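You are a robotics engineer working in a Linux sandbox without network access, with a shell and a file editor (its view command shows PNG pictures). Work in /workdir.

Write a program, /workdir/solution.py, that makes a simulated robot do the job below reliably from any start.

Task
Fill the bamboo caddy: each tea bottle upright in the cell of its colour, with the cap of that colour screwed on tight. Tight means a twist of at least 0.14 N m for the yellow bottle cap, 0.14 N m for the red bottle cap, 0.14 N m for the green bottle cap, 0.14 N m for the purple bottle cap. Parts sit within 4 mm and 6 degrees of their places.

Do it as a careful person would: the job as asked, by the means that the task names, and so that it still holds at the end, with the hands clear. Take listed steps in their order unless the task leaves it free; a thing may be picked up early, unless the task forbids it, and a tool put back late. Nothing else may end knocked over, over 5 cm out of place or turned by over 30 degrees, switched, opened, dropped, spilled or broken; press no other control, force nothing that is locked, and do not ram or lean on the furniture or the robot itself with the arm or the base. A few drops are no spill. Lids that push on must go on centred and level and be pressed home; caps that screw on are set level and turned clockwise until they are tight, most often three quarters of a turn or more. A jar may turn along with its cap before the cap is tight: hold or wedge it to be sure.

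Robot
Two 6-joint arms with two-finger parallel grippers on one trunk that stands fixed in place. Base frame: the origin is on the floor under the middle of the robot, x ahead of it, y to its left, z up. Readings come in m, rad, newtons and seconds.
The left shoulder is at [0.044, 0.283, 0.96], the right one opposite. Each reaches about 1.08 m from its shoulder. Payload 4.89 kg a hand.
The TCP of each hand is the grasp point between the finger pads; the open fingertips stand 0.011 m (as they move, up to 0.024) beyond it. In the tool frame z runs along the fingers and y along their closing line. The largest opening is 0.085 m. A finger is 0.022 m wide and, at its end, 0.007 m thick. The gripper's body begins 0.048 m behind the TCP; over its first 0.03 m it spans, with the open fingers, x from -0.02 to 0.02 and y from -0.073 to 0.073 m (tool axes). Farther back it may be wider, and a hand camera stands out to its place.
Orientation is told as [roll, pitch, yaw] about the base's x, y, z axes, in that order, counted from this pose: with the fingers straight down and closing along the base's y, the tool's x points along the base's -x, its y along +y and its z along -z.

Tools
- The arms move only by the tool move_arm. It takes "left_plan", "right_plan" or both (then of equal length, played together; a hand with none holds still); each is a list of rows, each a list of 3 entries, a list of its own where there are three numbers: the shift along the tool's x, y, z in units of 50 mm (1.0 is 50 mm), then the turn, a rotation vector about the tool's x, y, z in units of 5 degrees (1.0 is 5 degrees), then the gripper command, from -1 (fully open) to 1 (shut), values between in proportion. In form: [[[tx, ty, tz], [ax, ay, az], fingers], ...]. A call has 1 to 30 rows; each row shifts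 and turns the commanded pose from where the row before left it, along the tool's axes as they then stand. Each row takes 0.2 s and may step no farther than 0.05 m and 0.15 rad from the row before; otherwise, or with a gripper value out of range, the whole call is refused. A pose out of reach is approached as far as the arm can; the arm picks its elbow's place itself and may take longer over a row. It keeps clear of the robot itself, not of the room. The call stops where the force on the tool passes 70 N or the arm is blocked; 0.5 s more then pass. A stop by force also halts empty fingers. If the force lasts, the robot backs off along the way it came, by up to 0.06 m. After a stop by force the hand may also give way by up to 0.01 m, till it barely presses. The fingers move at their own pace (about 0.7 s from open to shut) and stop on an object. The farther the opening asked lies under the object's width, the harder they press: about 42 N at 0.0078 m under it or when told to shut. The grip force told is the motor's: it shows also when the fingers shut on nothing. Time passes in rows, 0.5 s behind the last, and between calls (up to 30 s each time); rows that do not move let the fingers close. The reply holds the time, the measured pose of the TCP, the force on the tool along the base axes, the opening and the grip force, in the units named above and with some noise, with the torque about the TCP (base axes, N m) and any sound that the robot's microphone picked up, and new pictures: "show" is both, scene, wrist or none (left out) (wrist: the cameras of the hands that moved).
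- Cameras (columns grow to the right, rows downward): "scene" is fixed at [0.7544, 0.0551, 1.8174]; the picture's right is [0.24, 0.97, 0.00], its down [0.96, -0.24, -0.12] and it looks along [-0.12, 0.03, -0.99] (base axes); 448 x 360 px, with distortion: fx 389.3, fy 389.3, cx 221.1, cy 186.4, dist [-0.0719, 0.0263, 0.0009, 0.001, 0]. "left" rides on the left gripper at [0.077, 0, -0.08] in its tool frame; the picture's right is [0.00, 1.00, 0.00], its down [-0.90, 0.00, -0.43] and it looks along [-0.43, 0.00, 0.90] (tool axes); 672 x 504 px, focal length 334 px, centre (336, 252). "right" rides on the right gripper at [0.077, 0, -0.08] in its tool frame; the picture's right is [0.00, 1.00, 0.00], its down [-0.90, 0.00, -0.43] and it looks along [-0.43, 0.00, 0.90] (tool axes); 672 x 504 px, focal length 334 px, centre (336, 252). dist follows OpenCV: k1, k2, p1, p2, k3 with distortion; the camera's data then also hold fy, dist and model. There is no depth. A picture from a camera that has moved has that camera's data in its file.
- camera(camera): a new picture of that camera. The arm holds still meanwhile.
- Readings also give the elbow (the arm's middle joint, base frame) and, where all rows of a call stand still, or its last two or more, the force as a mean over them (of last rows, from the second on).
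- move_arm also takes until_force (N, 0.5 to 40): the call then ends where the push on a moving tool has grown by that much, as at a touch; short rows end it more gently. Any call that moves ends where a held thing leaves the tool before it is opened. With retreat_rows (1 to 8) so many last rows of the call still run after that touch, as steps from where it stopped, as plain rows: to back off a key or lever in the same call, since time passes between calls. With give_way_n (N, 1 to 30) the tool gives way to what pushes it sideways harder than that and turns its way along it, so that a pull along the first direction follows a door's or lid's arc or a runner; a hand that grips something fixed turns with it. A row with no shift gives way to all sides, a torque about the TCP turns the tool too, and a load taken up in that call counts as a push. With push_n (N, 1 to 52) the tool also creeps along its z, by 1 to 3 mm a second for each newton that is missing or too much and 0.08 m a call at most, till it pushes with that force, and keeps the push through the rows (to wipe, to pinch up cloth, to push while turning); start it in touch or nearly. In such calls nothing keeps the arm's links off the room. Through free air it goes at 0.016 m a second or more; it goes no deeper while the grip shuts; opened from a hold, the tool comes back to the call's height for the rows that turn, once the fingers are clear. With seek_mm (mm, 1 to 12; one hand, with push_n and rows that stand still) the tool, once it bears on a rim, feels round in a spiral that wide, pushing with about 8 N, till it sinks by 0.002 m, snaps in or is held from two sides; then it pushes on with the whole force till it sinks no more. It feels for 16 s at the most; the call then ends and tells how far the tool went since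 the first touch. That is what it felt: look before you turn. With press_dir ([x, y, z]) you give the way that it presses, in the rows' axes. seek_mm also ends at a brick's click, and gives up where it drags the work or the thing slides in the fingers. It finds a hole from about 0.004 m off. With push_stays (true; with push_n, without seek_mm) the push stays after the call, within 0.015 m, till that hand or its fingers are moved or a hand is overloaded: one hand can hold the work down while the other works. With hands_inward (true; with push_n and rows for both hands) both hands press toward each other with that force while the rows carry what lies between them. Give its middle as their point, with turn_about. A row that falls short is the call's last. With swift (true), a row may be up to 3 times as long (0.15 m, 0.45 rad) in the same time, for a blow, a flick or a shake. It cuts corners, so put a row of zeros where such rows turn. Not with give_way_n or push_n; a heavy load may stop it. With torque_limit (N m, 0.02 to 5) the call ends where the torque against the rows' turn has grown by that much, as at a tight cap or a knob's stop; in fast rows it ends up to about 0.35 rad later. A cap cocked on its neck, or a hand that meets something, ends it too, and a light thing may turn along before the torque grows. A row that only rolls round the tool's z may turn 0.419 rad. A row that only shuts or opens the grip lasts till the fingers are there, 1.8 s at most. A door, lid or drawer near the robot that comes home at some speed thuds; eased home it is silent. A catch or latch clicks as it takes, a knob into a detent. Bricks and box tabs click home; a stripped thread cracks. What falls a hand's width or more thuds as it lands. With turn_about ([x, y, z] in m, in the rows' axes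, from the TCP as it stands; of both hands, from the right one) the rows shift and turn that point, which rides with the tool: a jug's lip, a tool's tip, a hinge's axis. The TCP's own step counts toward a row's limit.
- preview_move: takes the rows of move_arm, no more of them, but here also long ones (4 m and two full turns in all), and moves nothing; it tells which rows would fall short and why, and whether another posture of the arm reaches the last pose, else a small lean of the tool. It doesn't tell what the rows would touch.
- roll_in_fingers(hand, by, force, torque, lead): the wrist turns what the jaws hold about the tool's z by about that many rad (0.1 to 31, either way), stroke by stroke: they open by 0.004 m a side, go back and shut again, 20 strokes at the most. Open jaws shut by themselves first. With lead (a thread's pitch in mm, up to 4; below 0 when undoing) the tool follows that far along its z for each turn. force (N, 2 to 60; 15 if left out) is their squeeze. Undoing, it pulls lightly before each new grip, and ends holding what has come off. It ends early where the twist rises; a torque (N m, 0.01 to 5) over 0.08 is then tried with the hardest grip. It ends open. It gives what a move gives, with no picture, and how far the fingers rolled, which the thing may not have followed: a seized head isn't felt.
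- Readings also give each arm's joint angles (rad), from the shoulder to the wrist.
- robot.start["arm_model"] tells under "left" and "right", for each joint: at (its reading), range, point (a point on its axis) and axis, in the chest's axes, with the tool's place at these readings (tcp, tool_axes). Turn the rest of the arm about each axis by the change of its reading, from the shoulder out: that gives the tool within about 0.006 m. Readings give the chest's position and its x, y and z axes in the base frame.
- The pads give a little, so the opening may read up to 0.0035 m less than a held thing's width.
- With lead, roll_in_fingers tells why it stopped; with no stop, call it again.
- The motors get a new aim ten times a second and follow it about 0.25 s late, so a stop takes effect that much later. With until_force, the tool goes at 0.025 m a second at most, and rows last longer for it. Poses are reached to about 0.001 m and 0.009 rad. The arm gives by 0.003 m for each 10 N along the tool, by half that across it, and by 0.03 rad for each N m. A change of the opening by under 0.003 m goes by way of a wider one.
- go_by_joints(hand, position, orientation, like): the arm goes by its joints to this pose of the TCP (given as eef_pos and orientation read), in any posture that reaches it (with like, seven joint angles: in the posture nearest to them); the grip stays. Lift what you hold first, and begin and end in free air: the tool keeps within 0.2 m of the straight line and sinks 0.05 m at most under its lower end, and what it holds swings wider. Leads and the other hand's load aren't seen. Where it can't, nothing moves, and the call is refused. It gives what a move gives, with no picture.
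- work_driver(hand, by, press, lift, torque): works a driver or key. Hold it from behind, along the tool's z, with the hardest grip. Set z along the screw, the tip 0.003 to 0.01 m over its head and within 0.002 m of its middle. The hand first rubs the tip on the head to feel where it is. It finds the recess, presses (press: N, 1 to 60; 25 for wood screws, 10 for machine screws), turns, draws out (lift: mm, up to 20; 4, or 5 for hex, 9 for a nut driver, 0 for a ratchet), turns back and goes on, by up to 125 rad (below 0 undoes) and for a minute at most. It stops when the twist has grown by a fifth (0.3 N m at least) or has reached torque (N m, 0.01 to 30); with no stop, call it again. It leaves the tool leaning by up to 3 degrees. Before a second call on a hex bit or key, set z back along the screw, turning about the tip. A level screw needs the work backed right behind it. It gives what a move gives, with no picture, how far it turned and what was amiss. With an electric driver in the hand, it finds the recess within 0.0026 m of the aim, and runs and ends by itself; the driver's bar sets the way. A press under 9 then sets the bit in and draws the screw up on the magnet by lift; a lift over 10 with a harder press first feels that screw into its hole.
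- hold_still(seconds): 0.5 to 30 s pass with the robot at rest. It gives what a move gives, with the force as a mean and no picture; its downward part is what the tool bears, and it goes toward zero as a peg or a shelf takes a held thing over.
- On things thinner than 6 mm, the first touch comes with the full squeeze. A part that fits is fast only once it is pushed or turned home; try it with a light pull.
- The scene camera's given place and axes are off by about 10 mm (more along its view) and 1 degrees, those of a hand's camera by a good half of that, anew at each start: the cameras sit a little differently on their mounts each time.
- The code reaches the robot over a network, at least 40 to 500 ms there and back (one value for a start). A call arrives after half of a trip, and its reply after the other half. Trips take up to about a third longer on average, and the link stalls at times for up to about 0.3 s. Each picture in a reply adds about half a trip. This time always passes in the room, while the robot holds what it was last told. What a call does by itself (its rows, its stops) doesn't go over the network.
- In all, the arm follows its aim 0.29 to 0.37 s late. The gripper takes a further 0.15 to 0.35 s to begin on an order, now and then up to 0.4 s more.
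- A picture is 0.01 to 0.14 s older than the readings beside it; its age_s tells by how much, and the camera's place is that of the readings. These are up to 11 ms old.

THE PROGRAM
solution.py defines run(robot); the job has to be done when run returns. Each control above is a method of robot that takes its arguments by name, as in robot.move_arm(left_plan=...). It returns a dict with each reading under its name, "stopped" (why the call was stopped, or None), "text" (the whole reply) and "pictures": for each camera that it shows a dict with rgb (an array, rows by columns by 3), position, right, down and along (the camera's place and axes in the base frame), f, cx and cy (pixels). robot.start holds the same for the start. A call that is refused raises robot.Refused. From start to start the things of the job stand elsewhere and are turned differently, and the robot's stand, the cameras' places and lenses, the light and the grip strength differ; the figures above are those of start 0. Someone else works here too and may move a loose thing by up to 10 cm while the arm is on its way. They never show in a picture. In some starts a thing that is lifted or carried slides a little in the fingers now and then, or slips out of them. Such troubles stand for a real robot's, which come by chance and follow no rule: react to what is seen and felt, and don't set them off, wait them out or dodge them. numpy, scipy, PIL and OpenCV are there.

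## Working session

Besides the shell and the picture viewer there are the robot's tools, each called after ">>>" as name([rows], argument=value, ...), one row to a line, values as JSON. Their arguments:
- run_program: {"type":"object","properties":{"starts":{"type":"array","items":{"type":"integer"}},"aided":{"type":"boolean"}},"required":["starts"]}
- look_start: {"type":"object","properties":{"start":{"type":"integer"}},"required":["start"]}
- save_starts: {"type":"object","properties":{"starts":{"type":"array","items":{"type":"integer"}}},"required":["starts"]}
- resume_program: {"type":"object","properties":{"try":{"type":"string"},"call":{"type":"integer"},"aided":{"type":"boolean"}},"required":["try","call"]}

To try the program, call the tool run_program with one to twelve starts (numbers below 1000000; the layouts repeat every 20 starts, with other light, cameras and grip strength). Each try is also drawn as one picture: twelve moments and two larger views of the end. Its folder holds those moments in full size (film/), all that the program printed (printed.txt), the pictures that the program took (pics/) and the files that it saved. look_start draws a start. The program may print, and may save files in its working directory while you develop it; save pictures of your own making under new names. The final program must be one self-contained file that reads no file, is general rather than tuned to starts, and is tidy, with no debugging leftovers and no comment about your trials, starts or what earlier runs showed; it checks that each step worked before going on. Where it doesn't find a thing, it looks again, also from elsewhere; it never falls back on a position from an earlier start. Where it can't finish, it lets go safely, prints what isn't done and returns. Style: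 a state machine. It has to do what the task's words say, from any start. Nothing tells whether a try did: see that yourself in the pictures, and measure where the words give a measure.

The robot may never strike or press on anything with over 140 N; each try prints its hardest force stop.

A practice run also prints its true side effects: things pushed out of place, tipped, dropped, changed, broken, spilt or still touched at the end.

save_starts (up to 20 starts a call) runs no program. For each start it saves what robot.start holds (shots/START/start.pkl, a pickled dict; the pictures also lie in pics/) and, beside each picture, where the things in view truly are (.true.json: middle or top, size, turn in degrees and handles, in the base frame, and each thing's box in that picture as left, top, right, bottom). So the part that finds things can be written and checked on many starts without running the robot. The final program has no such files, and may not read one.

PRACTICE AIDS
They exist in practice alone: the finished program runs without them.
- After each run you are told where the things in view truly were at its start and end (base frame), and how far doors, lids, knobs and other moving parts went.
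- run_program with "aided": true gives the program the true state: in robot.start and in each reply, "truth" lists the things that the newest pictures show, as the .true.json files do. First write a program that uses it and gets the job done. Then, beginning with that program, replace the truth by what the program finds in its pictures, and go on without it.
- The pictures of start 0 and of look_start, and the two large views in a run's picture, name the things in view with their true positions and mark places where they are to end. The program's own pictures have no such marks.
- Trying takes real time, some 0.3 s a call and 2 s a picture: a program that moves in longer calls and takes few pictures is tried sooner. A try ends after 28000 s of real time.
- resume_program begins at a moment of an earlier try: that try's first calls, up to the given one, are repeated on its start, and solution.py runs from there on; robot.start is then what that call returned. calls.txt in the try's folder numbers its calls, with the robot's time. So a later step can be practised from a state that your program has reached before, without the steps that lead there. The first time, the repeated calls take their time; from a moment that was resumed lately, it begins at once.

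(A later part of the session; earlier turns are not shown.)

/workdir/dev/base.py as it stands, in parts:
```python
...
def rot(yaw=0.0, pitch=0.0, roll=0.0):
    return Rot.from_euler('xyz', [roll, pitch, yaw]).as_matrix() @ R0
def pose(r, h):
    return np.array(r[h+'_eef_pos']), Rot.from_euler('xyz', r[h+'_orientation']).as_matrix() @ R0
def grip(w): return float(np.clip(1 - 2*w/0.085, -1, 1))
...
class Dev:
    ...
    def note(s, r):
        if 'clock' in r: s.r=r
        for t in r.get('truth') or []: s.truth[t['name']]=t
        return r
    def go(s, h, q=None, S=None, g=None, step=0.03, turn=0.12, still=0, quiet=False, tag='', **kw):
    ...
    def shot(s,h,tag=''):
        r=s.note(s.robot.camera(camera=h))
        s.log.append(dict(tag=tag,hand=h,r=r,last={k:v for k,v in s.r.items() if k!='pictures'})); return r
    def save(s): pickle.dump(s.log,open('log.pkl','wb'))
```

```bash
cd /workdir; head -8 runs/008_start0/printed.txt | cut -c1-220; tail -9 runs/008_start0/calls.txt; cat > dev/e6.py <<'E'
def run(robot):
    d=Dev(robot); h='right'; d.g[h]=1.0
    def show(r):
        print(r['clock'],r['right_eef_pos'],r['right_orientation'],r['right_contact_force'],r['right_moment'],r['right_width'],r['stopped'],{k:v for k,v in r.items() if not k.startswith(('left','right','chest','stopped')) and k not in('clock','text','stopped','truth','pictures')})
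        d.shot(h,'turned'); print([(d.truth[n]['centre'],d.truth[n]['yaw'],d.truth[n]['tilt']) for n in ('green bottle cap','mint tea bottle','bamboo bottle caddy')])
    d.go(h,g=grip(0.055),still=2)
    p=d.cmd[h][0]+[0,0,0.002]
    d.go(h,p,rot(-1.0)); d.go(h,p,rot(0.5))
    r=d.note(robot.roll_in_fingers(hand='right',by=12,force=25,torque=0.2,lead=3)); show(r); print(r['text'][-600:])
    d.cmd[h]=pose(d.r,h)
    d.go(h,g=1.0,still=1)
    for k in range(8):
        r=d.note(robot.move_arm(right_plan=[[[0,0,0],[0,0,0.2],1.0]]*2+[[[0,0,0],[0,0,0],1.0]]*2)); show(r)
        if r['right_moment'][2]>0.4: break
    d.save()
E
cat dev/base.py dev/e6.py > solution.py
```

```text
 r t 107.7 p [0.7534 0.0082 0.9535] err [-0.1  0.  -0.1] [0. 0. 0.] F [0.3, -0.5, -0.5] [0.0, -0.05, 0.03] w 0.0555 0.2  {}
 r t 111.9 p [0.7534 0.0087 0.9499] err [-0.1  0.5 -3.7] [ 0.11 -0.17 -0.23] F [-0.1, -0.3, -0.7] [0.0, 0.0, -0.01] w 0.0555 0.0  {}
 r t 116.0 p [0.7535 0.0086 0.9499] err [ 0.   0.4 -3.7] [ 0.15 -0.07 -0.06] F [-0.7, 0.1, 0.2] [-0.01, -0.04, 0.0] w 0.0555 0.0  {}
 r t 118.5 p [0.7533 0.0086 0.95  ] err [-0.2  0.4 -3.6] [ 0.15 -0.07 -0.17] F [0.2, -0.4, 0.9] [0.0, 0.01, 0.0] w 0.0411 41.9  {}
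{'name': 'green bottle cap', 'centre': [0.753, 0.009, 0.936], 'size': [0.041, 0.041, 0.018], 'yaw': 123.0, 'tilt': 0, 'foot_top_z': [0.928, 0.945]}
0 120.9 [0.7533, 0.0087, 0.9499] [-0.004, -0.002, 1.714] [0.0, -0.5, 4.9] [-0.02, 0.04, 0.06] 0.0411 None
1 122.9 [0.7533, 0.0087, 0.9498] [-0.003, -0.002, 1.538] [0.2, -0.4, 3.9] [-0.01, 0.05, 0.05] 0.0411 None
2 124.8 [0.7533, 0.0087, 0.9497] [-0.004, -0.002, 1.354] [-0.7, -0.4, 4.7] [-0.02, 0.07, 0.0] 0.0411 None
87 162.2 s move_arm
88 164.2 s move_arm
89 166.1 s move_arm
90 168.1 s move_arm
91 169.2 s move_arm
92 170.4 s move_arm
93 171.6 s move_arm
94 172.7 s move_arm
95 173.9 s move_arm
```

>>> resume_program(try="runs/008_start0", call=89, aided=true)

```text
start 0: the program ran to its end; ended at 213 s after 12 calls; force stops 0; side effects: cap green is still touched; picture: runs/009_start0/film.png
truly, at the start (base frame, m): bamboo bottle caddy middle [0.768, 0.039, 0.826], turned -116.0 degrees; chrysanthemum tea bottle middle [0.798, 0.273, 0.872], turned -74.0 degrees; hawthorn tea bottle middle [0.686, 0.337, 0.872], turned -82.0 degrees; mint tea bottle middle [0.7, 0.261, 0.872], turned 24.0 degrees; mulberry tea bottle middle [0.78, 0.357, 0.872], turned -82.0 degrees; yellow bottle cap middle [0.7, -0.195, 0.817], turned -76.0 degrees; red bottle cap middle [0.795, -0.228, 0.817], turned 102.0 degrees; green bottle cap middle [0.774, -0.177, 0.817], turned -76.0 degrees; purple bottle cap middle [0.718, -0.269, 0.817], turned -76.0 degrees; cap board middle [0.746, -0.223, 0.805], turned -76.0 degrees; bottle board middle [0.742, 0.305, 0.805], turned -78.0 degrees
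truly, at the end (base frame, m): bamboo bottle caddy middle [0.772, 0.037, 0.826], turned -125.0 degrees; chrysanthemum tea bottle middle [0.798, 0.273, 0.872], turned -74.0 degrees; hawthorn tea bottle middle [0.686, 0.337, 0.872], turned -82.0 degrees; mint tea bottle middle [0.753, 0.009, 0.874], turned 142.0 degrees; mulberry tea bottle middle [0.78, 0.357, 0.872], turned -82.0 degrees; red bottle cap middle [0.794, -0.23, 0.817], turned 102.0 degrees; green bottle cap middle [0.753, 0.009, 0.932], turned 2.0 degrees; dish cloth middle [0.984, 0.002, 0.803]; cap board middle [0.746, -0.223, 0.805], turned -76.0 degrees; rock sugar tub middle [1.0, 0.19, 0.835], turned -87.0 degrees; bottle board middle [0.742, 0.305, 0.805], turned -78.0 degrees; kitchen scale tare button middle [0.914, -0.27, 0.819], slid to -0.0 (shut 0.0, open 0.002); kitchen scale middle [1.0, -0.215, 0.809], turned -90.0 degrees; kettle switch middle [1.158, 0.028, 0.838], turned to 0.0 degrees (shut 0.0, open 14.0)
truly, parts that move: kitchen scale tare button slides from 0 (shut) to 2 (open) mm: -0 at the start, -0 to -0 on the way, -0 at the end; kettle switch turns from 0 (shut) to 14 (open) degrees: 0 at the start, 0 to 0 on the way, 0 at the end
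 r t 167.3 p [0.7535 0.0089 0.9478] err [0. 0. 0.] [ 0.06  0.11 -0.  ] F [0.3, -0.5, -0.5] [0.0, -0.05, 0.03] w 0.0547 0.2  {}
 r t 170.9 p [0.7536 0.0088 0.9479] err [ 0.1 -0.1 -1.9] [-0.19 -0.12 -0.29] F [-0.3, 0.3, -0.9] [0.0, -0.01, -0.03] w 0.0547 0.0  {}
 r t 174.5 p [0.7531 0.0089 0.9479] err [-0.4  0.  -1.9] [ 0.18 -0.1  -0.23] F [-0.7, 0.1, 0.2] [-0.01, -0.04, 0.0] w 0.0547 0.0  {}
203.6 [0.7528, 0.0087, 0.9465] [0.002, -0.005, 0.723] [1.0, 0.6, -0.2] [-0.02, 0.01, 0.05] 0.0604 the twist at the wrist rose to the torque asked for {'fingers rolled': 3.718, 'strokes': 4}
[([0.753, 0.009, 0.932], 6.0, 0), ([0.753, 0.009, 0.874], 146.0, 0), ([0.772, 0.037, 0.826], -125.0, 0)]
714, 1.545, 1.571, -0.26]
left_elbow: [-0.0097, 0.3972, 1.378]
right_eef_pos: [0.7528, 0.0087, 0.9465]
right_orientation: [0.002, -0.005, 0.723]
right_contact_force: [1.0, 0.6, -0.2]
right_mean force: [-0.07, -0.04, -0.23]
right_moment: [-0.02, 0.01, 0.05]
right_width: 0.0604
right_gripper_force: 0.0
right_joint angles: [0.387, 0.833, 0.0, 0.885, 1.724, 1.567, -0.335]
right_elbow: [0.3453, -0.295, 1.2441]
chest position: [-0.0, 0.0, 0.96]
chest axes: [[1.0, 0.0, 0.0], [0.0, 1.0, 0.0], [0.0, 0.0, 1.0]]
fingers rolled: 3.718
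strokes: 4
stopped: the twist at the wrist rose to the torque asked for
 r t 205.8 p [0.7528 0.0087 0.9466] err [0.  0.  0.1] [ 0.08 -0.09 -0.06] F [-0.1, -1.0, 1.3] [-0.03, 0.03, 0.01] w 0.0402 41.8  {}
207.6 [0.7528, 0.0087, 0.9466] [0.002, -0.007, 0.695] [-0.5, 0.0, 0.6] [0.0, -0.01, -0.01] 0.0402 None {}
[([0.753, 0.009, 0.932], 5.0, 0), ([0.753, 0.009, 0.874], 145.0, 0), ([0.772, 0.037, 0.826], -125.0, 0)]
209.9 [0.7528, 0.0087, 0.9466] [0.0, -0.007, 0.662] [0.8, 0.4, 0.5] [0.01, 0.01, -0.01] 0.0402 None {}
[([0.753, 0.009, 0.932], 3.0, 0), ([0.753, 0.009, 0.874], 143.0, 0), ([0.772, 0.037, 0.826], -125.0, 0)]
212.2 [0.753, 0.0087, 0.9466] [0.0, -0.007, 0.639] [-0.4, 0.2, -0.3] [-0.02, -0.01, 0.44] 0.0402 None {}
[([0.753, 0.009, 0.932], 2.0, 0), ([0.753, 0.009, 0.874], 142.0, 0), ([0.772, 0.037, 0.826], -125.0, 0)]
```

```bash
cd /workdir; cat > dev/e7.py <<'E'
def run(robot):
    d=Dev(robot); h='right'; d.g[h]=1.0
    def show(r,t=False):
        print(r['clock'],r['right_eef_pos'],r['right_orientation'],r['right_contact_force'],r['right_moment'],r['right_width'],(r['stopped'] or '')[:80])
        if t: d.shot(h,'turned'); print([(d.truth[n]['centre'],d.truth[n]['yaw'],d.truth[n]['tilt']) for n in ('green bottle cap','mint tea bottle','bamboo bottle caddy')])
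    d.go(h,g=grip(0.055),still=2)
    p=d.cmd[h][0]+[0,0,0.002]
    d.go(h,p,rot(-1.0)); d.go(h,p,rot(0.5)); d.go(h,p,rot(2.5))
    d.go(h,g=1.0,still=1)
    r=d.note(robot.move_arm(right_plan=[[[0,0,0],[0,0,2.0],1.0]]*12,push_n=5,torque_limit=0.1)); show(r,True)
    r=d.note(robot.move_arm(right_plan=[[[0,0,0],[0,0,0.6],1.0]]*30,push_n=5,torque_limit=0.08)); show(r,True)
    for k in range(14):
        r=d.note(robot.move_arm(right_plan=[[[0,0,0],[0,0,0.2],1.0]]*2+[[[0,0,0],[0,0,0],1.0]]*2,push_n=5)); show(r,k%4==3)
        if r['right_moment'][2]>0.6: break
    show(r,True)
    d.save()
E
cat dev/base.py dev/e7.py > solution.py
```

```text
(no output)
```

>>> resume_program(try="runs/008_start0", call=89, aided=true)

```text
start 0: the program ran to its end; ended at 213 s after 23 calls; force stops 0; side effects: cap green is still touched; picture: runs/010_start0/film.png
truly, at the start (base frame, m): bamboo bottle caddy middle [0.768, 0.039, 0.826], turned -116.0 degrees; chrysanthemum tea bottle middle [0.798, 0.273, 0.872], turned -74.0 degrees; hawthorn tea bottle middle [0.686, 0.337, 0.872], turned -82.0 degrees; mint tea bottle middle [0.7, 0.261, 0.872], turned 24.0 degrees; mulberry tea bottle middle [0.78, 0.357, 0.872], turned -82.0 degrees; yellow bottle cap middle [0.7, -0.195, 0.817], turned -76.0 degrees; red bottle cap middle [0.795, -0.228, 0.817], turned 102.0 degrees; green bottle cap middle [0.774, -0.177, 0.817], turned -76.0 degrees; purple bottle cap middle [0.718, -0.269, 0.817], turned -76.0 degrees; cap board middle [0.746, -0.223, 0.805], turned -76.0 degrees; bottle board middle [0.742, 0.305, 0.805], turned -78.0 degrees
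truly, at the end (base frame, m): bamboo bottle caddy middle [0.768, 0.039, 0.826], turned -116.0 degrees; chrysanthemum tea bottle middle [0.798, 0.273, 0.872], turned -74.0 degrees; hawthorn tea bottle middle [0.686, 0.337, 0.872], turned -82.0 degrees; mint tea bottle middle [0.753, 0.009, 0.874], turned 150.0 degrees; mulberry tea bottle middle [0.78, 0.357, 0.872], turned -82.0 degrees; red bottle cap middle [0.794, -0.23, 0.817], turned 102.0 degrees; green bottle cap middle [0.753, 0.009, 0.932], turned 10.0 degrees; dish cloth middle [0.984, 0.002, 0.803]; cap board middle [0.746, -0.223, 0.805], turned -76.0 degrees; rock sugar tub middle [1.0, 0.19, 0.835], turned -87.0 degrees; bottle board middle [0.742, 0.305, 0.805], turned -78.0 degrees; kitchen scale tare button middle [0.914, -0.27, 0.819], slid to -0.0 (shut 0.0, open 0.002); kitchen scale middle [1.0, -0.215, 0.809], turned -90.0 degrees; kettle switch middle [1.158, 0.028, 0.838], turned to 0.0 degrees (shut 0.0, open 14.0)
truly, parts that move: kitchen scale tare button slides from 0 (shut) to 2 (open) mm: -0 at the start, -0 to -0 on the way, -0 at the end; kettle switch turns from 0 (shut) to 14 (open) degrees: 0 at the start, 0 to 0 on the way, 0 at the end

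 r t 170.9 p [0.7536 0.0088 0.9479] err [ 0.1 -0.1 -1.9] [-0.14 -0.09 -0.34] F [-0.1, -0.3, -0.7] [0.0, 0.0, -0.01] w 0.0547 0.0  {}
 r t 174.5 p [0.7533 0.009  0.9483] err [-0.2  0.1 -1.5] [ 0.18 -0.1  -0.46] F [0.0, -0.9, 0.1] [0.0, 0.04, -0.05] w 0.0547 0.1  {}
 r t 178.9 p [0.7537 0.009  0.9473] err [ 0.2  0.1 -2.5] [ 0.09 -0.07 -0.46] F [0.1, 0.1, 0.1] [0.04, 0.02, -0.01] w 0.0547 0.0  {}
 r t 181.3 p [0.7536 0.0088 0.9474] err [ 0.1 -0.1 -2.4] [ 0.09 -0.07 -0.57] F [-0.6, 0.3, -0.2] [-0.03, 0.01, -0.03] w 0.0406 41.5  {}
184.6 [0.7531, 0.0088, 0.9465] [-0.003, 0.0, 0.401] [-0.2, -0.9, 5.9] [-0.03, 0.08, 0.04] 0.0406 
[([0.753, 0.009, 0.933], 112.0, 0), ([0.753, 0.009, 0.874], 152.0, 0), ([0.768, 0.039, 0.826], -116.0, 0)]
191.8 [0.7531, 0.0091, 0.9457] [-0.002, 0.0, -1.014] [-0.1, 0.0, -0.1] [0.01, 0.02, 0.02] 0.0406 stopped in row 28 (right hand): the torque grew by the amount asked; the command
[([0.753, 0.009, 0.933], 31.0, 0), ([0.753, 0.009, 0.874], 152.0, 0), ([0.768, 0.039, 0.826], -116.0, 0)]
194.0 [0.753, 0.009, 0.9457] [-0.002, 0.0, -1.042] [-1.6, 0.1, 5.2] [-0.04, 0.07, 0.12] 0.0406 
195.8 [0.7529, 0.009, 0.9456] [-0.002, 0.0, -1.075] [-0.1, -0.5, 5.1] [-0.03, 0.05, 0.17] 0.0406 
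197.6 [0.7529, 0.009, 0.9456] [-0.001, 0.0, -1.11] [-1.2, -0.7, 5.2] [-0.03, 0.04, 0.12] 0.0406 
199.3 [0.7529, 0.009, 0.9456] [-0.002, 0.0, -1.147] [-0.3, -0.6, 5.0] [-0.02, 0.05, 0.17] 0.0406 
[([0.753, 0.009, 0.933], 23.0, 0), ([0.753, 0.009, 0.874], 151.0, 0), ([0.768, 0.039, 0.826], -116.0, 0)]
201.6 [0.7529, 0.009, 0.9456] [-0.002, 0.0, -1.178] [-0.1, -1.1, 6.0] [0.0, 0.08, 0.19] 0.0406 
203.3 [0.7529, 0.009, 0.9456] [-0.002, 0.0, -1.216] [-0.6, -0.5, 6.0] [-0.02, 0.08, 0.23] 0.0406 
205.1 [0.753, 0.009, 0.9456] [-0.002, 0.0, -1.25] [0.7, -0.5, 3.8] [0.0, 0.02, 0.21] 0.0406 
206.9 [0.753, 0.009, 0.9455] [-0.002, 0.0, -1.286] [-1.2, -0.5, 5.8] [-0.03, 0.04, 0.24] 0.0406 
[([0.753, 0.009, 0.932], 15.0, 0), ([0.753, 0.009, 0.874], 151.0, 0), ([0.768, 0.039, 0.826], -116.0, 0)]
209.2 [0.753, 0.009, 0.9455] [-0.002, 0.0, -1.316] [-0.9, -0.3, 4.9] [-0.04, 0.04, 0.26] 0.0406 
210.9 [0.753, 0.009, 0.9455] [-0.002, 0.0, -1.353] [-0.1, -0.2, 5.5] [-0.04, 0.09, 0.22] 0.0406 
212.7 [0.753, 0.009, 0.9455] [-0.002, 0.0, -1.379] [0.1, -0.2, 2.9] [-0.03, 0.04, 0.64] 0.0406 
212.7 [0.753, 0.009, 0.9455] [-0.002, 0.0, -1.379] [0.1, -0.2, 2.9] [-0.03, 0.04, 0.64] 0.0406 
[([0.753, 0.009, 0.932], 10.0, 0), ([0.753, 0.009, 0.874], 150.0, 0), ([0.768, 0.039, 0.826], -116.0, 0)]
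```

```bash
cd /workdir; head -12 runs/010_start0/printed.txt | cut -c1-220
```

```text
 r t 167.3 p [0.7535 0.0089 0.9478] err [0. 0. 0.] [ 0.06  0.11 -0.  ] F [0.3, -0.5, -0.5] [0.0, -0.05, 0.03] w 0.0547 0.2  {}
 r t 170.9 p [0.7536 0.0088 0.9479] err [ 0.1 -0.1 -1.9] [-0.14 -0.09 -0.34] F [-0.1, -0.3, -0.7] [0.0, 0.0, -0.01] w 0.0547 0.0  {}
 r t 174.5 p [0.7533 0.009  0.9483] err [-0.2  0.1 -1.5] [ 0.18 -0.1  -0.46] F [0.0, -0.9, 0.1] [0.0, 0.04, -0.05] w 0.0547 0.1  {}
 r t 178.9 p [0.7537 0.009  0.9473] err [ 0.2  0.1 -2.5] [ 0.09 -0.07 -0.46] F [0.1, 0.1, 0.1] [0.04, 0.02, -0.01] w 0.0547 0.0  {}
 r t 181.3 p [0.7536 0.0088 0.9474] err [ 0.1 -0.1 -2.4] [ 0.09 -0.07 -0.57] F [-0.6, 0.3, -0.2] [-0.03, 0.01, -0.03] w 0.0406 41.5  {}
184.6 [0.7531, 0.0088, 0.9465] [-0.003, 0.0, 0.401] [-0.2, -0.9, 5.9] [-0.03, 0.08, 0.04] 0.0406 
[([0.753, 0.009, 0.933], 112.0, 0), ([0.753, 0.009, 0.874], 152.0, 0), ([0.768, 0.039, 0.826], -116.0, 0)]
191.8 [0.7531, 0.0091, 0.9457] [-0.002, 0.0, -1.014] [-0.1, 0.0, -0.1] [0.01, 0.02, 0.02] 0.0406 stopped in row 28 (right hand): the torque grew by the amount asked; the command
[([0.753, 0.009, 0.933], 31.0, 0), ([0.753, 0.009, 0.874], 152.0, 0), ([0.768, 0.039, 0.826], -116.0, 0)]
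194.0 [0.753, 0.009, 0.9457] [-0.002, 0.0, -1.042] [-1.6, 0.1, 5.2] [-0.04, 0.07, 0.12] 0.0406 
195.8 [0.7529, 0.009, 0.9456] [-0.002, 0.0, -1.075] [-0.1, -0.5, 5.1] [-0.03, 0.05, 0.17] 0.0406 
197.6 [0.7529, 0.009, 0.9456] [-0.001, 0.0, -1.11] [-1.2, -0.7, 5.2] [-0.03, 0.04, 0.12] 0.0406 
```

```bash
cd /workdir; cat > dev/reach.py <<'E'
import json,numpy as np
for z in (0.835,0.9,0.95,0.975,1.04,1.1): print(z, np.hypot(0.1+np.sqrt(0.817**2-(z+0.242-0.96)**2),0.134).round(3))
for i in range(20):
    th={}
    for c in ('scene','left','right'):
        for t in json.load(open(f'shots/{i}/pics/000_{c}.true.json'))['things']: th[t['name']]=t
    c=th['bamboo bottle caddy']; a=np.radians(c['yaw']); u=np.array([np.cos(a),np.sin(a)])
    cells=[np.array(c['centre'][:2])+u*k for k in (-.102,-.034,.034,.102)]
    L=lambda p:np.hypot(p[0]-.06,p[1]-.42); R=lambda p:np.hypot(p[0]-.06,p[1]+.42)
    b=[np.array(t['centre'][:2]) for n,t in th.items() if n.endswith('bottle')]; k=[np.array(t['centre'][:2]) for n,t in th.items() if n.endswith('cap')]
    md=lambda b:min(np.linalg.norm(p-q) for i,p in enumerate(b) for q in b[:i])
    print(i,'L',np.round([L(p) for p in cells],3),'R',np.round([R(p) for p in cells],3),'bottles L',round(max(map(L,b)),3),'caps R',round(max(map(R,k)),3),'caps L',np.round(sorted(map(L,k)),2),'mind',round(md(b),3),round(md(k),3))
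E
python3 dev/reach.py
```

```text
0.835 0.918
0.9 0.906
0.95 0.893
0.975 0.886
1.04 0.861
1.1 0.833
0 L [0.806 0.803 0.806 0.814] R [0.933 0.873 0.815 0.758] bottles L 0.752 caps R 0.76 caps L [0.89 0.93 0.95 0.98] mind 0.077 0.055
1 L [0.717 0.714 0.718 0.728] R [0.775 0.71  0.646 0.582] bottles L 0.663 caps R 0.697 caps L [0.88 0.93 0.93 0.99] mind 0.085 0.076
2 L [0.805 0.83  0.86  0.894] R [0.962 0.923 0.888 0.856] bottles L 0.759 caps R 0.788 caps L [0.86 0.91 0.93 0.99] mind 0.071 0.069
3 L [0.727 0.759 0.796 0.836] R [0.861 0.822 0.786 0.755] bottles L 0.731 caps R 0.676 caps L [0.81 0.87 0.88 0.93] mind 0.085 0.075
4 L [0.817 0.795 0.779 0.769] R [0.925 0.858 0.792 0.726] bottles L 0.781 caps R 0.815 caps L [0.89 0.94 0.97 1.  ] mind 0.069 0.065
5 L [0.672 0.734 0.797 0.861] R [0.84  0.842 0.849 0.862] bottles L 0.742 caps R 0.762 caps L [0.84 0.89 0.9  0.94] mind 0.086 0.066
6 L [0.728 0.772 0.82  0.87 ] R [0.895 0.872 0.853 0.839] bottles L 0.784 caps R 0.747 caps L [0.83 0.88 0.88 0.96] mind 0.068 0.059
7 L [0.714 0.738 0.767 0.801] R [0.831 0.782 0.736 0.695] bottles L 0.677 caps R 0.708 caps L [0.84 0.9  0.92 0.97] mind 0.086 0.069
8 L [0.801 0.816 0.836 0.861] R [0.952 0.904 0.859 0.817] bottles L 0.774 caps R 0.76 caps L [0.85 0.9  0.91 0.97] mind 0.074 0.067
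9 L [0.733 0.763 0.798 0.838] R [0.925 0.887 0.853 0.824] bottles L 0.788 caps R 0.789 caps L [0.86 0.91 0.93 0.96] mind 0.076 0.065
10 L [0.862 0.894 0.93  0.969] R [0.914 0.882 0.854 0.83 ] bottles L 0.848 caps R 0.751 caps L [0.93 0.99 0.99 1.04] mind 0.069 0.076
11 L [0.725 0.747 0.774 0.806] R [0.875 0.828 0.783 0.742] bottles L 0.707 caps R 0.77 caps L [0.87 0.93 0.94 0.98] mind 0.076 0.067
12 L [0.743 0.782 0.825 0.87 ] R [0.916 0.887 0.862 0.842] bottles L 0.744 caps R 0.783 caps L [0.86 0.92 0.93 0.97] mind 0.071 0.066
13 L [0.824 0.85  0.881 0.916] R [0.897 0.858 0.822 0.79 ] bottles L 0.803 caps R 0.743 caps L [0.92 0.97 0.99 1.03] mind 0.065 0.076
14 L [0.827 0.858 0.893 0.932] R [0.833 0.795 0.761 0.733] bottles L 0.745 caps R 0.698 caps L [0.95 1.   1.03 1.06] mind 0.085 0.064
15 L [0.768 0.753 0.744 0.741] R [0.677 0.734 0.793 0.853] bottles L 0.739 caps R 0.712 caps L [0.86 0.91 0.92 0.97] mind 0.072 0.065
16 L [0.675 0.705 0.739 0.779] R [0.896 0.854 0.816 0.782] bottles L 0.674 caps R 0.691 caps L [0.73 0.77 0.79 0.84] mind 0.085 0.058
17 L [0.706 0.74  0.78  0.823] R [0.832 0.793 0.758 0.728] bottles L 0.748 caps R 0.681 caps L [0.85 0.9  0.9  0.95] mind 0.081 0.058
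18 L [0.565 0.617 0.671 0.728] R [0.799 0.771 0.748 0.73 ] bottles L 0.62 caps R 0.612 caps L [0.73 0.79 0.82 0.85] mind 0.074 0.065
19 L [0.803 0.827 0.856 0.89 ] R [0.98  0.941 0.906 0.875] bottles L 0.765 caps R 0.871 caps L [0.91 0.96 0.97 1.02] mind 0.074 0.069
```

```bash
cd /workdir; cat > dev/aided.py <<'E'
import math, pickle
import numpy as np
from scipy.spatial.transform import Rotation as Rot
R0 = np.diag([-1.0, 1.0, -1.0])
TEA = dict(yellow='chrysanthemum', red='hawthorn', green='mint', purple='mulberry')
BASE = dict(left=np.array([0.06, 0.42]), right=np.array([0.06, -0.42]))
def wrap(a, p=2*math.pi): return (a+p/2) % p-p/2
def unit(a): return np.array([math.cos(a), math.sin(a), 0.0])
def frame(yaw, tilt=(0, 0)):
    return Rot.from_rotvec([tilt[0], tilt[1], 0]).as_matrix() @ Rot.from_euler('z', yaw).as_matrix() @ R0
def split(R, near):
    a = np.cross([0, 0, -1.0], R[:, 2]); s = np.linalg.norm(a)
    tilt = a[:2]*(math.atan2(s, -R[2, 2])/s if s > 1e-9 else 0)
    F = Rot.from_rotvec([-tilt[0], -tilt[1], 0]).as_matrix() @ R
    return near+wrap(math.atan2(-F[1, 0], -F[0, 0])-near), tilt
def stretch(h, p, yaw=0, tilt=(0, 0)):
    R = frame(yaw, tilt); W = np.array(p)-0.242*R[:, 2]-[*BASE[h], 0.96]
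    r = math.hypot(W[0], W[1]); az = math.atan2(W[1], W[0])+(1 if h == 'left' else -1)*math.asin(0.1333/r)
    n = unit(az+math.pi/2); a = np.cross(R[:, 2], n); a /= np.linalg.norm(a)
    V = W-0.0997*a
    return math.hypot(V@unit(az), V[2]), az
def grip(w): return float(np.clip(1-2*w/0.085, -1, 1))
def tip(w): return 0.011+math.sqrt(0.0666**2-(0.0125+w/2)**2)-0.0375
def shell(w):
    e = tip(w); P = []
    for s in (-1, 1):
        for dz, dy, dx in ((0, 0.007, 0.011), (-0.019, 0.010, 0.011), (-0.0375, 0.017, 0.014), (-0.045, 0.024, 0.02), (-0.054, 0.031, 0.02)):
            for x in (-dx, 0, dx): P += [[x, s*(w/2+dy), e+dz], [x, s*w/2, e+dz]]
    for a in np.arange(12)*math.pi/6:
        P += [[0.04*math.cos(a), 0.04*math.sin(a), -0.075], [0.077+0.03*math.cos(a), 0.035*math.sin(a), -0.06]]
    return np.array(P)
def clearance(P, obs):
    best = 1.0
    for c, yaw, hx, hy, r, top in obs:
        d = P-[c[0], c[1], 0]; u = np.abs(d@unit(yaw))-hx; v = np.abs(d@unit(yaw+math.pi/2))-hy
        s = np.hypot(np.maximum(u, 0), np.maximum(v, 0))+np.minimum(np.maximum(u, v), 0)-r
        best = min(best, np.maximum(s, P[:, 2]-top).min())
    return best
class Arm:
    def __init__(s, job, h):
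        s.job = job; s.h = h; s.g = -1.0; s.yaw = 0.0; s.rebase()
    def read(s):
        r = s.job.r; R = Rot.from_euler('xyz', r[s.h+'_orientation']).as_matrix()@R0
        p = np.array(r[s.h+'_eef_pos']); q = r[s.h+'_joint angles']
        yaw, tilt = split(R, (q[6]-q[0]) if s.h == 'left' else (q[0]-q[6]))
        return p, yaw, tilt
    def rebase(s): s.p, s.yaw, s.tilt = s.read()
    def send(s, plan, **kw):
        while plan:
            k = dict(kw)
            if len(plan) > 30: k.pop('show', None)
            r = s.job.note(s.job.robot.move_arm(**{s.h+'_plan': plan[:30]}, **k)); plan = plan[30:]
            if r['stopped']: break
        return r
    def go(s, *way, yaw=None, tilt=(0, 0), w=None, step=0.04, tag='', still=0, learn=0.4, **kw):
        if w is not None: s.g = grip(w)
        a = np.r_[s.p, s.yaw, s.tilt]; plan = []; R = frame(s.yaw, s.tilt); p = s.p
        way = [np.array(q, float) for q in way] or [s.p]
        L = np.array([np.linalg.norm((q-o)[:2]) for o, q in zip([s.p]+way, way)])
        if L.sum() < 1e-6: L = np.ones(len(way))
        end = np.r_[s.yaw if yaw is None else yaw, tilt]; o0 = a[3:].copy()
        for i, q in enumerate(way):
            b = np.r_[q, o0+(end-o0)*L[:i+1].sum()/L.sum()]
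            n = max(1, math.ceil(np.linalg.norm((b-a)[:3])/step), math.ceil(np.linalg.norm((b-a)[3:])/0.135))
            ts = list(np.arange(1, n+1)/n)
            if i == len(way)-1 and np.linalg.norm((b-a)[:3])/n > 0.012: ts = ts[:-1]+[1-0.4/n, 1-0.12/n, 1]
            for t in ts:
                c = a+(b-a)*t; S = frame(c[3], c[4:])
                plan.append([list(R.T@(c[:3]-p)/0.05), list(np.degrees(Rot.from_matrix(R.T@S).as_rotvec())/5), s.g]); p, R = c[:3], S
            a = b
        s.p, s.yaw, s.tilt = a[:3], a[3], a[4:]
        r = s.send(plan+[[[0, 0, 0], [0, 0, 0], s.g]]*still, **kw)
        p, y, t = s.read()
        print(f"{r['clock']:6.1f} {s.h[0]} {tag:10s}", p, round(y, 2), 'e', ((p-s.p)*1000).round(1), np.degrees(np.r_[t-s.tilt, y-s.yaw]).round(1), 'F', r[s.h+'_contact_force'], r[s.h+'_moment'], r[s.h+'_width'], r[s.h+'_gripper_force'], (r['stopped'] or '')[:70])
        if r['stopped'] or 'push_n' in kw: s.rebase()
        else: s.p = s.p+learn*(p-s.p); s.yaw += learn*(y-s.yaw); s.tilt = s.tilt+learn*(t-s.tilt)
        if 'show' in kw: s.job.keep(s.h, tag, r)
        return r
    def look(s, *a, **k): return s.go(*a, still=1, show='wrist', **k)
    def settle(s, q, yaw, tilt=(0, 0), tol=0.0008):
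        for i in range(3):
            if np.linalg.norm((s.read()[0]-q)[:2]) < tol: break
            s.go(q, yaw=yaw, tilt=tilt, step=0.004, tag='settle', learn=0.6)
class Job:
    def __init__(s, robot):
        s.robot = robot; s.T = {}; s.log = []; s.note(robot.start); s.arm = {h: Arm(s, h) for h in BASE}
    def note(s, r):
        if 'clock' in r: s.r = r
        for t in r.get('truth') or []:
            o = s.T.get(t['name'])
            if o and 'size' in t and t['name'] != getattr(s, 'held', None) and np.linalg.norm(np.array(o['centre'])-t['centre']) > 0.004: print('   MOVED', t['name'], o['centre'], o.get('yaw'), '->', t['centre'], t.get('yaw'), t.get('tilt'))
            s.T[t['name']] = t
        return r
    def keep(s, h, tag, r):
        s.log.append(dict(hand=h, tag=tag, pic=r['pictures'][h], r={k: v for k, v in s.r.items() if k not in ('pictures', 'text', 'truth')}, truth=r.get('truth'), all=dict(s.T), held=getattr(s, 'held', None)))
    def scene(s, tag): s.keep('scene', tag, s.note(s.robot.camera(camera='scene')))
    def pos(s, n): return np.array(s.T[n]['centre'])
    def yaw(s, n): return math.radians(s.T[n]['yaw'])
    def obs(s, skip):
        o = [(s.pos('bamboo bottle caddy'), s.yaw('bamboo bottle caddy'), 0.14, 0.034, 0, 0.852)]
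        for n, t in s.T.items():
            if n == skip: continue
            if n.endswith('tea bottle'): top = t['foot_top_z'][1]; o += [(s.pos(n), s.yaw(n), 0.019, 0.019, 0.005, top-0.027), (s.pos(n), 0, 0, 0, 0.019, top)]
            if n.endswith('cap'): o += [(s.pos(n), 0, 0, 0, 0.0205, t['foot_top_z'][1])]
        return o
    def park(s, h):
        a = s.arm[h]; q = np.array([0.45, 0.42 if h == 'left' else -0.42, 1.13])
        if np.linalg.norm(a.p-q) > 0.02: a.go(s.inward(h, a.p, max(a.p[2], 1.0)), q, yaw=0.0, tag='park')
    def use(s, h):
        s.park('left' if h == 'right' else 'right'); return s.arm[h]
    def inward(s, h, p, z, d=None):
        p = np.array([p[0], p[1], z]); d = np.r_[BASE[h]-p[:2], 0] if d is None else d; d = d/np.linalg.norm(d)
        while stretch(h, p)[0] > 0.808: p = p+0.003*d
        return p
    def cell(s, c):
        n = 'bamboo bottle caddy'; return s.pos(n)+unit(s.yaw(n))*0.068*(list(TEA).index(c)-1.5)
    def calib(s, h):
        a = s.use(h); n = 'bamboo bottle caddy'; y0 = wrap(s.yaw(n)+math.pi/2, math.pi); P = s.pos(n)+[0, 0, 0.026]
        sg = 1 if h == 'left' else -1
        for dy, tilt, dist, row in ((0, (0, -0.25), 0.30, 130), (sg*1.3, (0, -0.3), 0.27, 150), (-sg*1.3, (-sg*0.3, -0.15), 0.3, 150), (0, (-sg*0.15, -0.1), 0.22, 170)):
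            for k in range(20):
                R = frame(y0+dy, tilt); ang = math.radians(25.5)-math.atan((252-row)/334)
                q = P-R@(np.array([0.077, 0, -0.08])+dist*np.array([-math.sin(ang), 0, math.cos(ang)]))
                st, az = stretch(h, q, y0+dy, tilt)
                if st < 0.80: break
                tilt = np.array(tilt)-0.04*unit(az+math.pi/2)[:2]
            q[2] = max(q[2], 0.985)
            a.look(q, yaw=y0+dy, tilt=tilt, tag='calib')
    def grasp(s, h, n):
        p = s.pos(n); top = s.T[n]['foot_top_z'][1]; az = stretch(h, p)[1]; best = None; obs = s.obs(n)
        if n.endswith('bottle'): opts = [(az+wrap(s.yaw(n)+k*math.pi/2-az), top-d, w, b) for k in range(4) for d, w, b in ((0.039, 0.066, 0.002), (0.027, 0.062, 0))]
        else: opts = [(az+k*math.pi/12, p[2]+0.0175, 0.058, 0) for k in range(-10, 11)]
        for y, z, w, b in opts:
            if abs(y-az) > 2.9: continue
            c = clearance(shell(w)@frame(y).T+[p[0], p[1], z], obs); sc = min(c, 0.008)+b-0.0005*abs(y-az)
            if best is None or sc > best[0]: best = (sc, y, z, w, c)
        return best
    def pick(s, h, n):
        a = s.use(h); s.held = None
        for k in range(4):
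            p = s.pos(n); top = s.T[n]['foot_top_z'][1]; _, y, z, w, c = s.grasp(h, n); print('   pick', n, s.T[n], 'clear', round(c, 4))
            hi = 1.04 if n.endswith('bottle') else 0.99
            back = unit(y)*(0.05 if n.endswith('bottle') else 0.02)
            a.look(s.inward(h, a.p, max(a.p[2], 0.99)), s.inward(h, p+back, hi), yaw=y, w=w, tag='see')
            if np.linalg.norm(s.pos(n)-p) > 0.004: continue
            q = np.array([p[0], p[1], top+0.035])
            a.look(s.inward(h, p, 0.975), q, step=0.03, tag='hover')
            if np.linalg.norm(s.pos(n)-p) > 0.004: a.go(s.inward(h, p, 0.99)); continue
            a.settle(q, y, tol=0.0012)
            r = a.go([p[0], p[1], z], yaw=y, step=0.005, until_force=6, tag='down')
            r = a.go(w=0, tag='close'); s.held = n
            a.look([p[0], p[1], z+0.02], s.inward(h, p, max(z+0.02, 1.04 if n.endswith('bottle') else 0.99)), step=0.025, tag='lifted'); print('   held', s.T[n], s.inhand(a))
            return a
    def inhand(s, a):
        p, y, t = a.read(); return (frame(y, t).T@(s.pos(s.held)-p)).round(4)
    def relay(s, a, to):
        n = 'bamboo bottle caddy'; c = s.pos(n); u = unit(s.yaw(n)); f = unit(wrap(s.yaw(n)+math.pi/2, math.pi))
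        p = min((c+u*k*0.01-f*0.105 for k in range(-8, 9)), key=lambda p: abs(p[1])+0.5*abs(p[0]-0.72))
        y = wrap(s.yaw(n)+math.pi/2, math.pi); off = s.inhand(a); bottle = s.held.endswith('bottle')
        z = 0.8+(0.064 if bottle else 0.009)+off[2]
        a.look([p[0], p[1], a.p[2]], yaw=y, tag='relay'); print('   held', s.T[s.held], s.inhand(a))
        a.go([p[0], p[1], z+0.012], tag='low'); a.go([p[0], p[1], z-0.008], step=0.003, until_force=4, tag='set')
        a.go(w=0.066, tag='open'); a.look([p[0], p[1], 1.0], tag='relayed'); print('   set', s.T[s.held]); n = s.held; s.held = None
        return s.pick(to, n)
    def bottle(s, c):
        n = TEA[c]+' tea bottle'; a = s.pick('left', n); cad = 'bamboo bottle caddy'
        C = s.cell(c); st = {h: stretch(h, [C[0], C[1], 0.965])[0] for h in BASE}; print('   stretch', st)
        if st['left'] > 0.803 and st['right'] < st['left']: a = s.relay(a, 'right')
        h = a.h
        for k in range(3):
            C = s.cell(c); f = unit(wrap(s.yaw(cad)+math.pi/2, math.pi)); az = stretch(h, C)[1]
            y = az+wrap(s.yaw(cad)-az, math.pi); q = s.inward(h, C, 1.04, -f)
            a.look(q, yaw=y, tag='carry'); print('   held', s.T[n], s.inhand(a))
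            if np.linalg.norm(C-s.cell(c)) < 0.004: break
        if s.r[h+'_width'] < 0.04: raise RuntimeError('lost')
        off = s.inhand(a); z = 0.852+0.064+off[2]; o = frame(y)@[off[0], 0, 0]
        q2 = np.array([C[0], C[1], z+0.008])-o
        a.look([q[0], q[1], z+0.012], q2, step=0.025, tag='overcell'); print('   held', s.T[n], s.inhand(a))
        a.settle(q2, y)
        r = a.go(q2-[0, 0, 0.056], yaw=y, step=0.005, until_force=6, tag='insert')
        if a.p[2] > z-0.035:
            r = a.go(push_n=10, seek_mm=5, still=2, tag='seek'); print(r['text'][-300:])
            r = a.go([a.p[0], a.p[1], z-0.048], step=0.005, until_force=6, tag='insert2')
        a.go(w=0.066, tag='open'); a.look(s.inward(h, a.p, 0.975), s.inward(h, a.p, 1.03), step=0.025, tag='seated'); print('   seated', s.T[n], s.cell(c).round(4), s.T[cad]['yaw']); s.held = None
    def cap(s, c):
        n = c+' bottle cap'; b = TEA[c]+' tea bottle'; a = s.pick('right', n)
        C = s.pos(b); st = {h: stretch(h, [C[0], C[1], 0.97])[0] for h in BASE}; print('   stretch', st)
        if st['right'] > 0.803 and st['left'] < st['right']: a = s.relay(a, 'left')
        h = a.h
        for k in range(3):
            C = s.pos(b); az = stretch(h, C)[1]; y = az+0.8
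            a.look(s.inward(h, C, 1.02), yaw=y, tag='neck'); print('   held', s.T[n], s.inhand(a))
            if np.linalg.norm(C-s.pos(b)) < 0.004: break
        if s.r[h+'_width'] < 0.03: raise RuntimeError('lost')
        off = s.inhand(a); z = 0.938+0.009+off[2]; q = np.array([C[0], C[1], z+0.005])-frame(y)@[off[0], 0, 0]
        a.look(q, step=0.015, tag='overneck'); a.settle(q, y)
        r = a.go(q-[0, 0, 0.02], yaw=y, step=0.003, until_force=4, tag='touch'); print('   depth', round(z-a.p[2], 4))
        if z-a.p[2] < 0.005:
            r = a.go(push_n=7, seek_mm=4, still=2, tag='seek'); print('   ', r['text'][-250:].split('\n')[-1], 'depth', round(z-a.p[2], 4))
        total = 0; top = a.p[2]
        for k in range(5):
            y0 = a.read()[1]; span = y0-(az-2.8); fast = min(span, max(0, 9.0-total)); nf = math.ceil(fast/0.35); ns = math.ceil((span-fast)/0.13)
            plan = [[[0, 0, 0], [0, 0, math.degrees(fast/max(nf, 1))/5], 1.0]]*nf+[[[0, 0, 0], [0, 0, math.degrees((span-fast)/max(ns, 1))/5], 1.0]]*ns
            r = a.send(plan, push_n=5, torque_limit=0.08); a.rebase(); total += y0-a.yaw
            print(f"{r['clock']:6.1f}  stroke", a.p, round(total, 2), r[h+'_contact_force'], r[h+'_moment'], (r['stopped'] or '')[:70])
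            if r['stopped']:
                for j in range(12):
                    y0 = a.yaw; r = a.send([[[0, 0, 0], [0, 0, 0.3], 1.0]]*2+[[[0, 0, 0], [0, 0, 0], 1.0]]*2, push_n=5); a.rebase(); total += y0-a.yaw
                    print('      twist', round(total, 2), r[h+'_moment'], a.p)
                    if r[h+'_moment'][2] > 0.2: break
                if r[h+'_moment'][2] > 0.2: break
            q = np.array([a.p[0], a.p[1], a.p[2]])
            a.go(w=0.056, tag='open'); a.p = a.p-[0, 0, 0.0015]
            back = az+2.8-a.yaw; nb = math.ceil(back/0.41)
            a.send([[[0, 0, -0.0015/0.05], [0, 0, 0], a.g]]+[[[0, 0, 0], [0, 0, -math.degrees(back/nb)/5], a.g]]*nb); a.rebase(); print('      back', a.p)
            a.go(w=0, tilt=a.tilt, tag='regrip')
        a.go(w=0.056, tilt=a.tilt, tag='open'); a.look(s.inward(h, a.p, 0.975), s.inward(h, a.p, 1.02), step=0.02, tag='capped'); s.held = None
        print('   capped', s.T[n], s.T[b], s.T['bamboo bottle caddy'])
    def run(s):
        s.park('left'); s.park('right'); s.scene('parked')
        s.calib('right'); s.calib('left')
        todo = list(TEA)
        while todo:
            c = max(todo, key=lambda c: s.grasp('left', TEA[c]+' tea bottle')[0]); todo.remove(c); s.bottle(c)
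        s.park('left'); s.park('right'); s.scene('bottles in')
        for c in TEA: s.cap(c)
        s.park('left'); s.park('right'); s.scene('end')
def run(robot):
    j = Job(robot)
    try: j.run()
    except RuntimeError as e:
        print('FAILED', e); j.park('left'); j.park('right'); j.scene('failed')
    finally: pickle.dump(j.log, open('log.pkl', 'wb'))
E
cp dev/aided.py solution.py; python3 - <<'E'
import sys; sys.path.insert(0,'dev')
from aided import *
print(stretch('left',[0.752,0.009,0.899]), stretch('right',[0.7536,0.0081,0.9539]), [tip(w) for w in (0.085,0.06,0.048,0.041,0)])
E
```

```text
(0.7172491429097982, -0.36955737545958517) (0.7428542496156371, 0.38870041040189035) [0.011057422701777612, 0.024776797871942056, 0.029207360375447695, 0.03134945980733097, 0.03891643524375201]
```

```bash
cd /workdir; sed -i 's/^def tip(w).*/def tip(w): return math.sqrt(0.057**2-(w\/2-0.005)**2)-0.0322/' dev/aided.py; cp dev/aided.py solution.py
```

```text
(no output)
```

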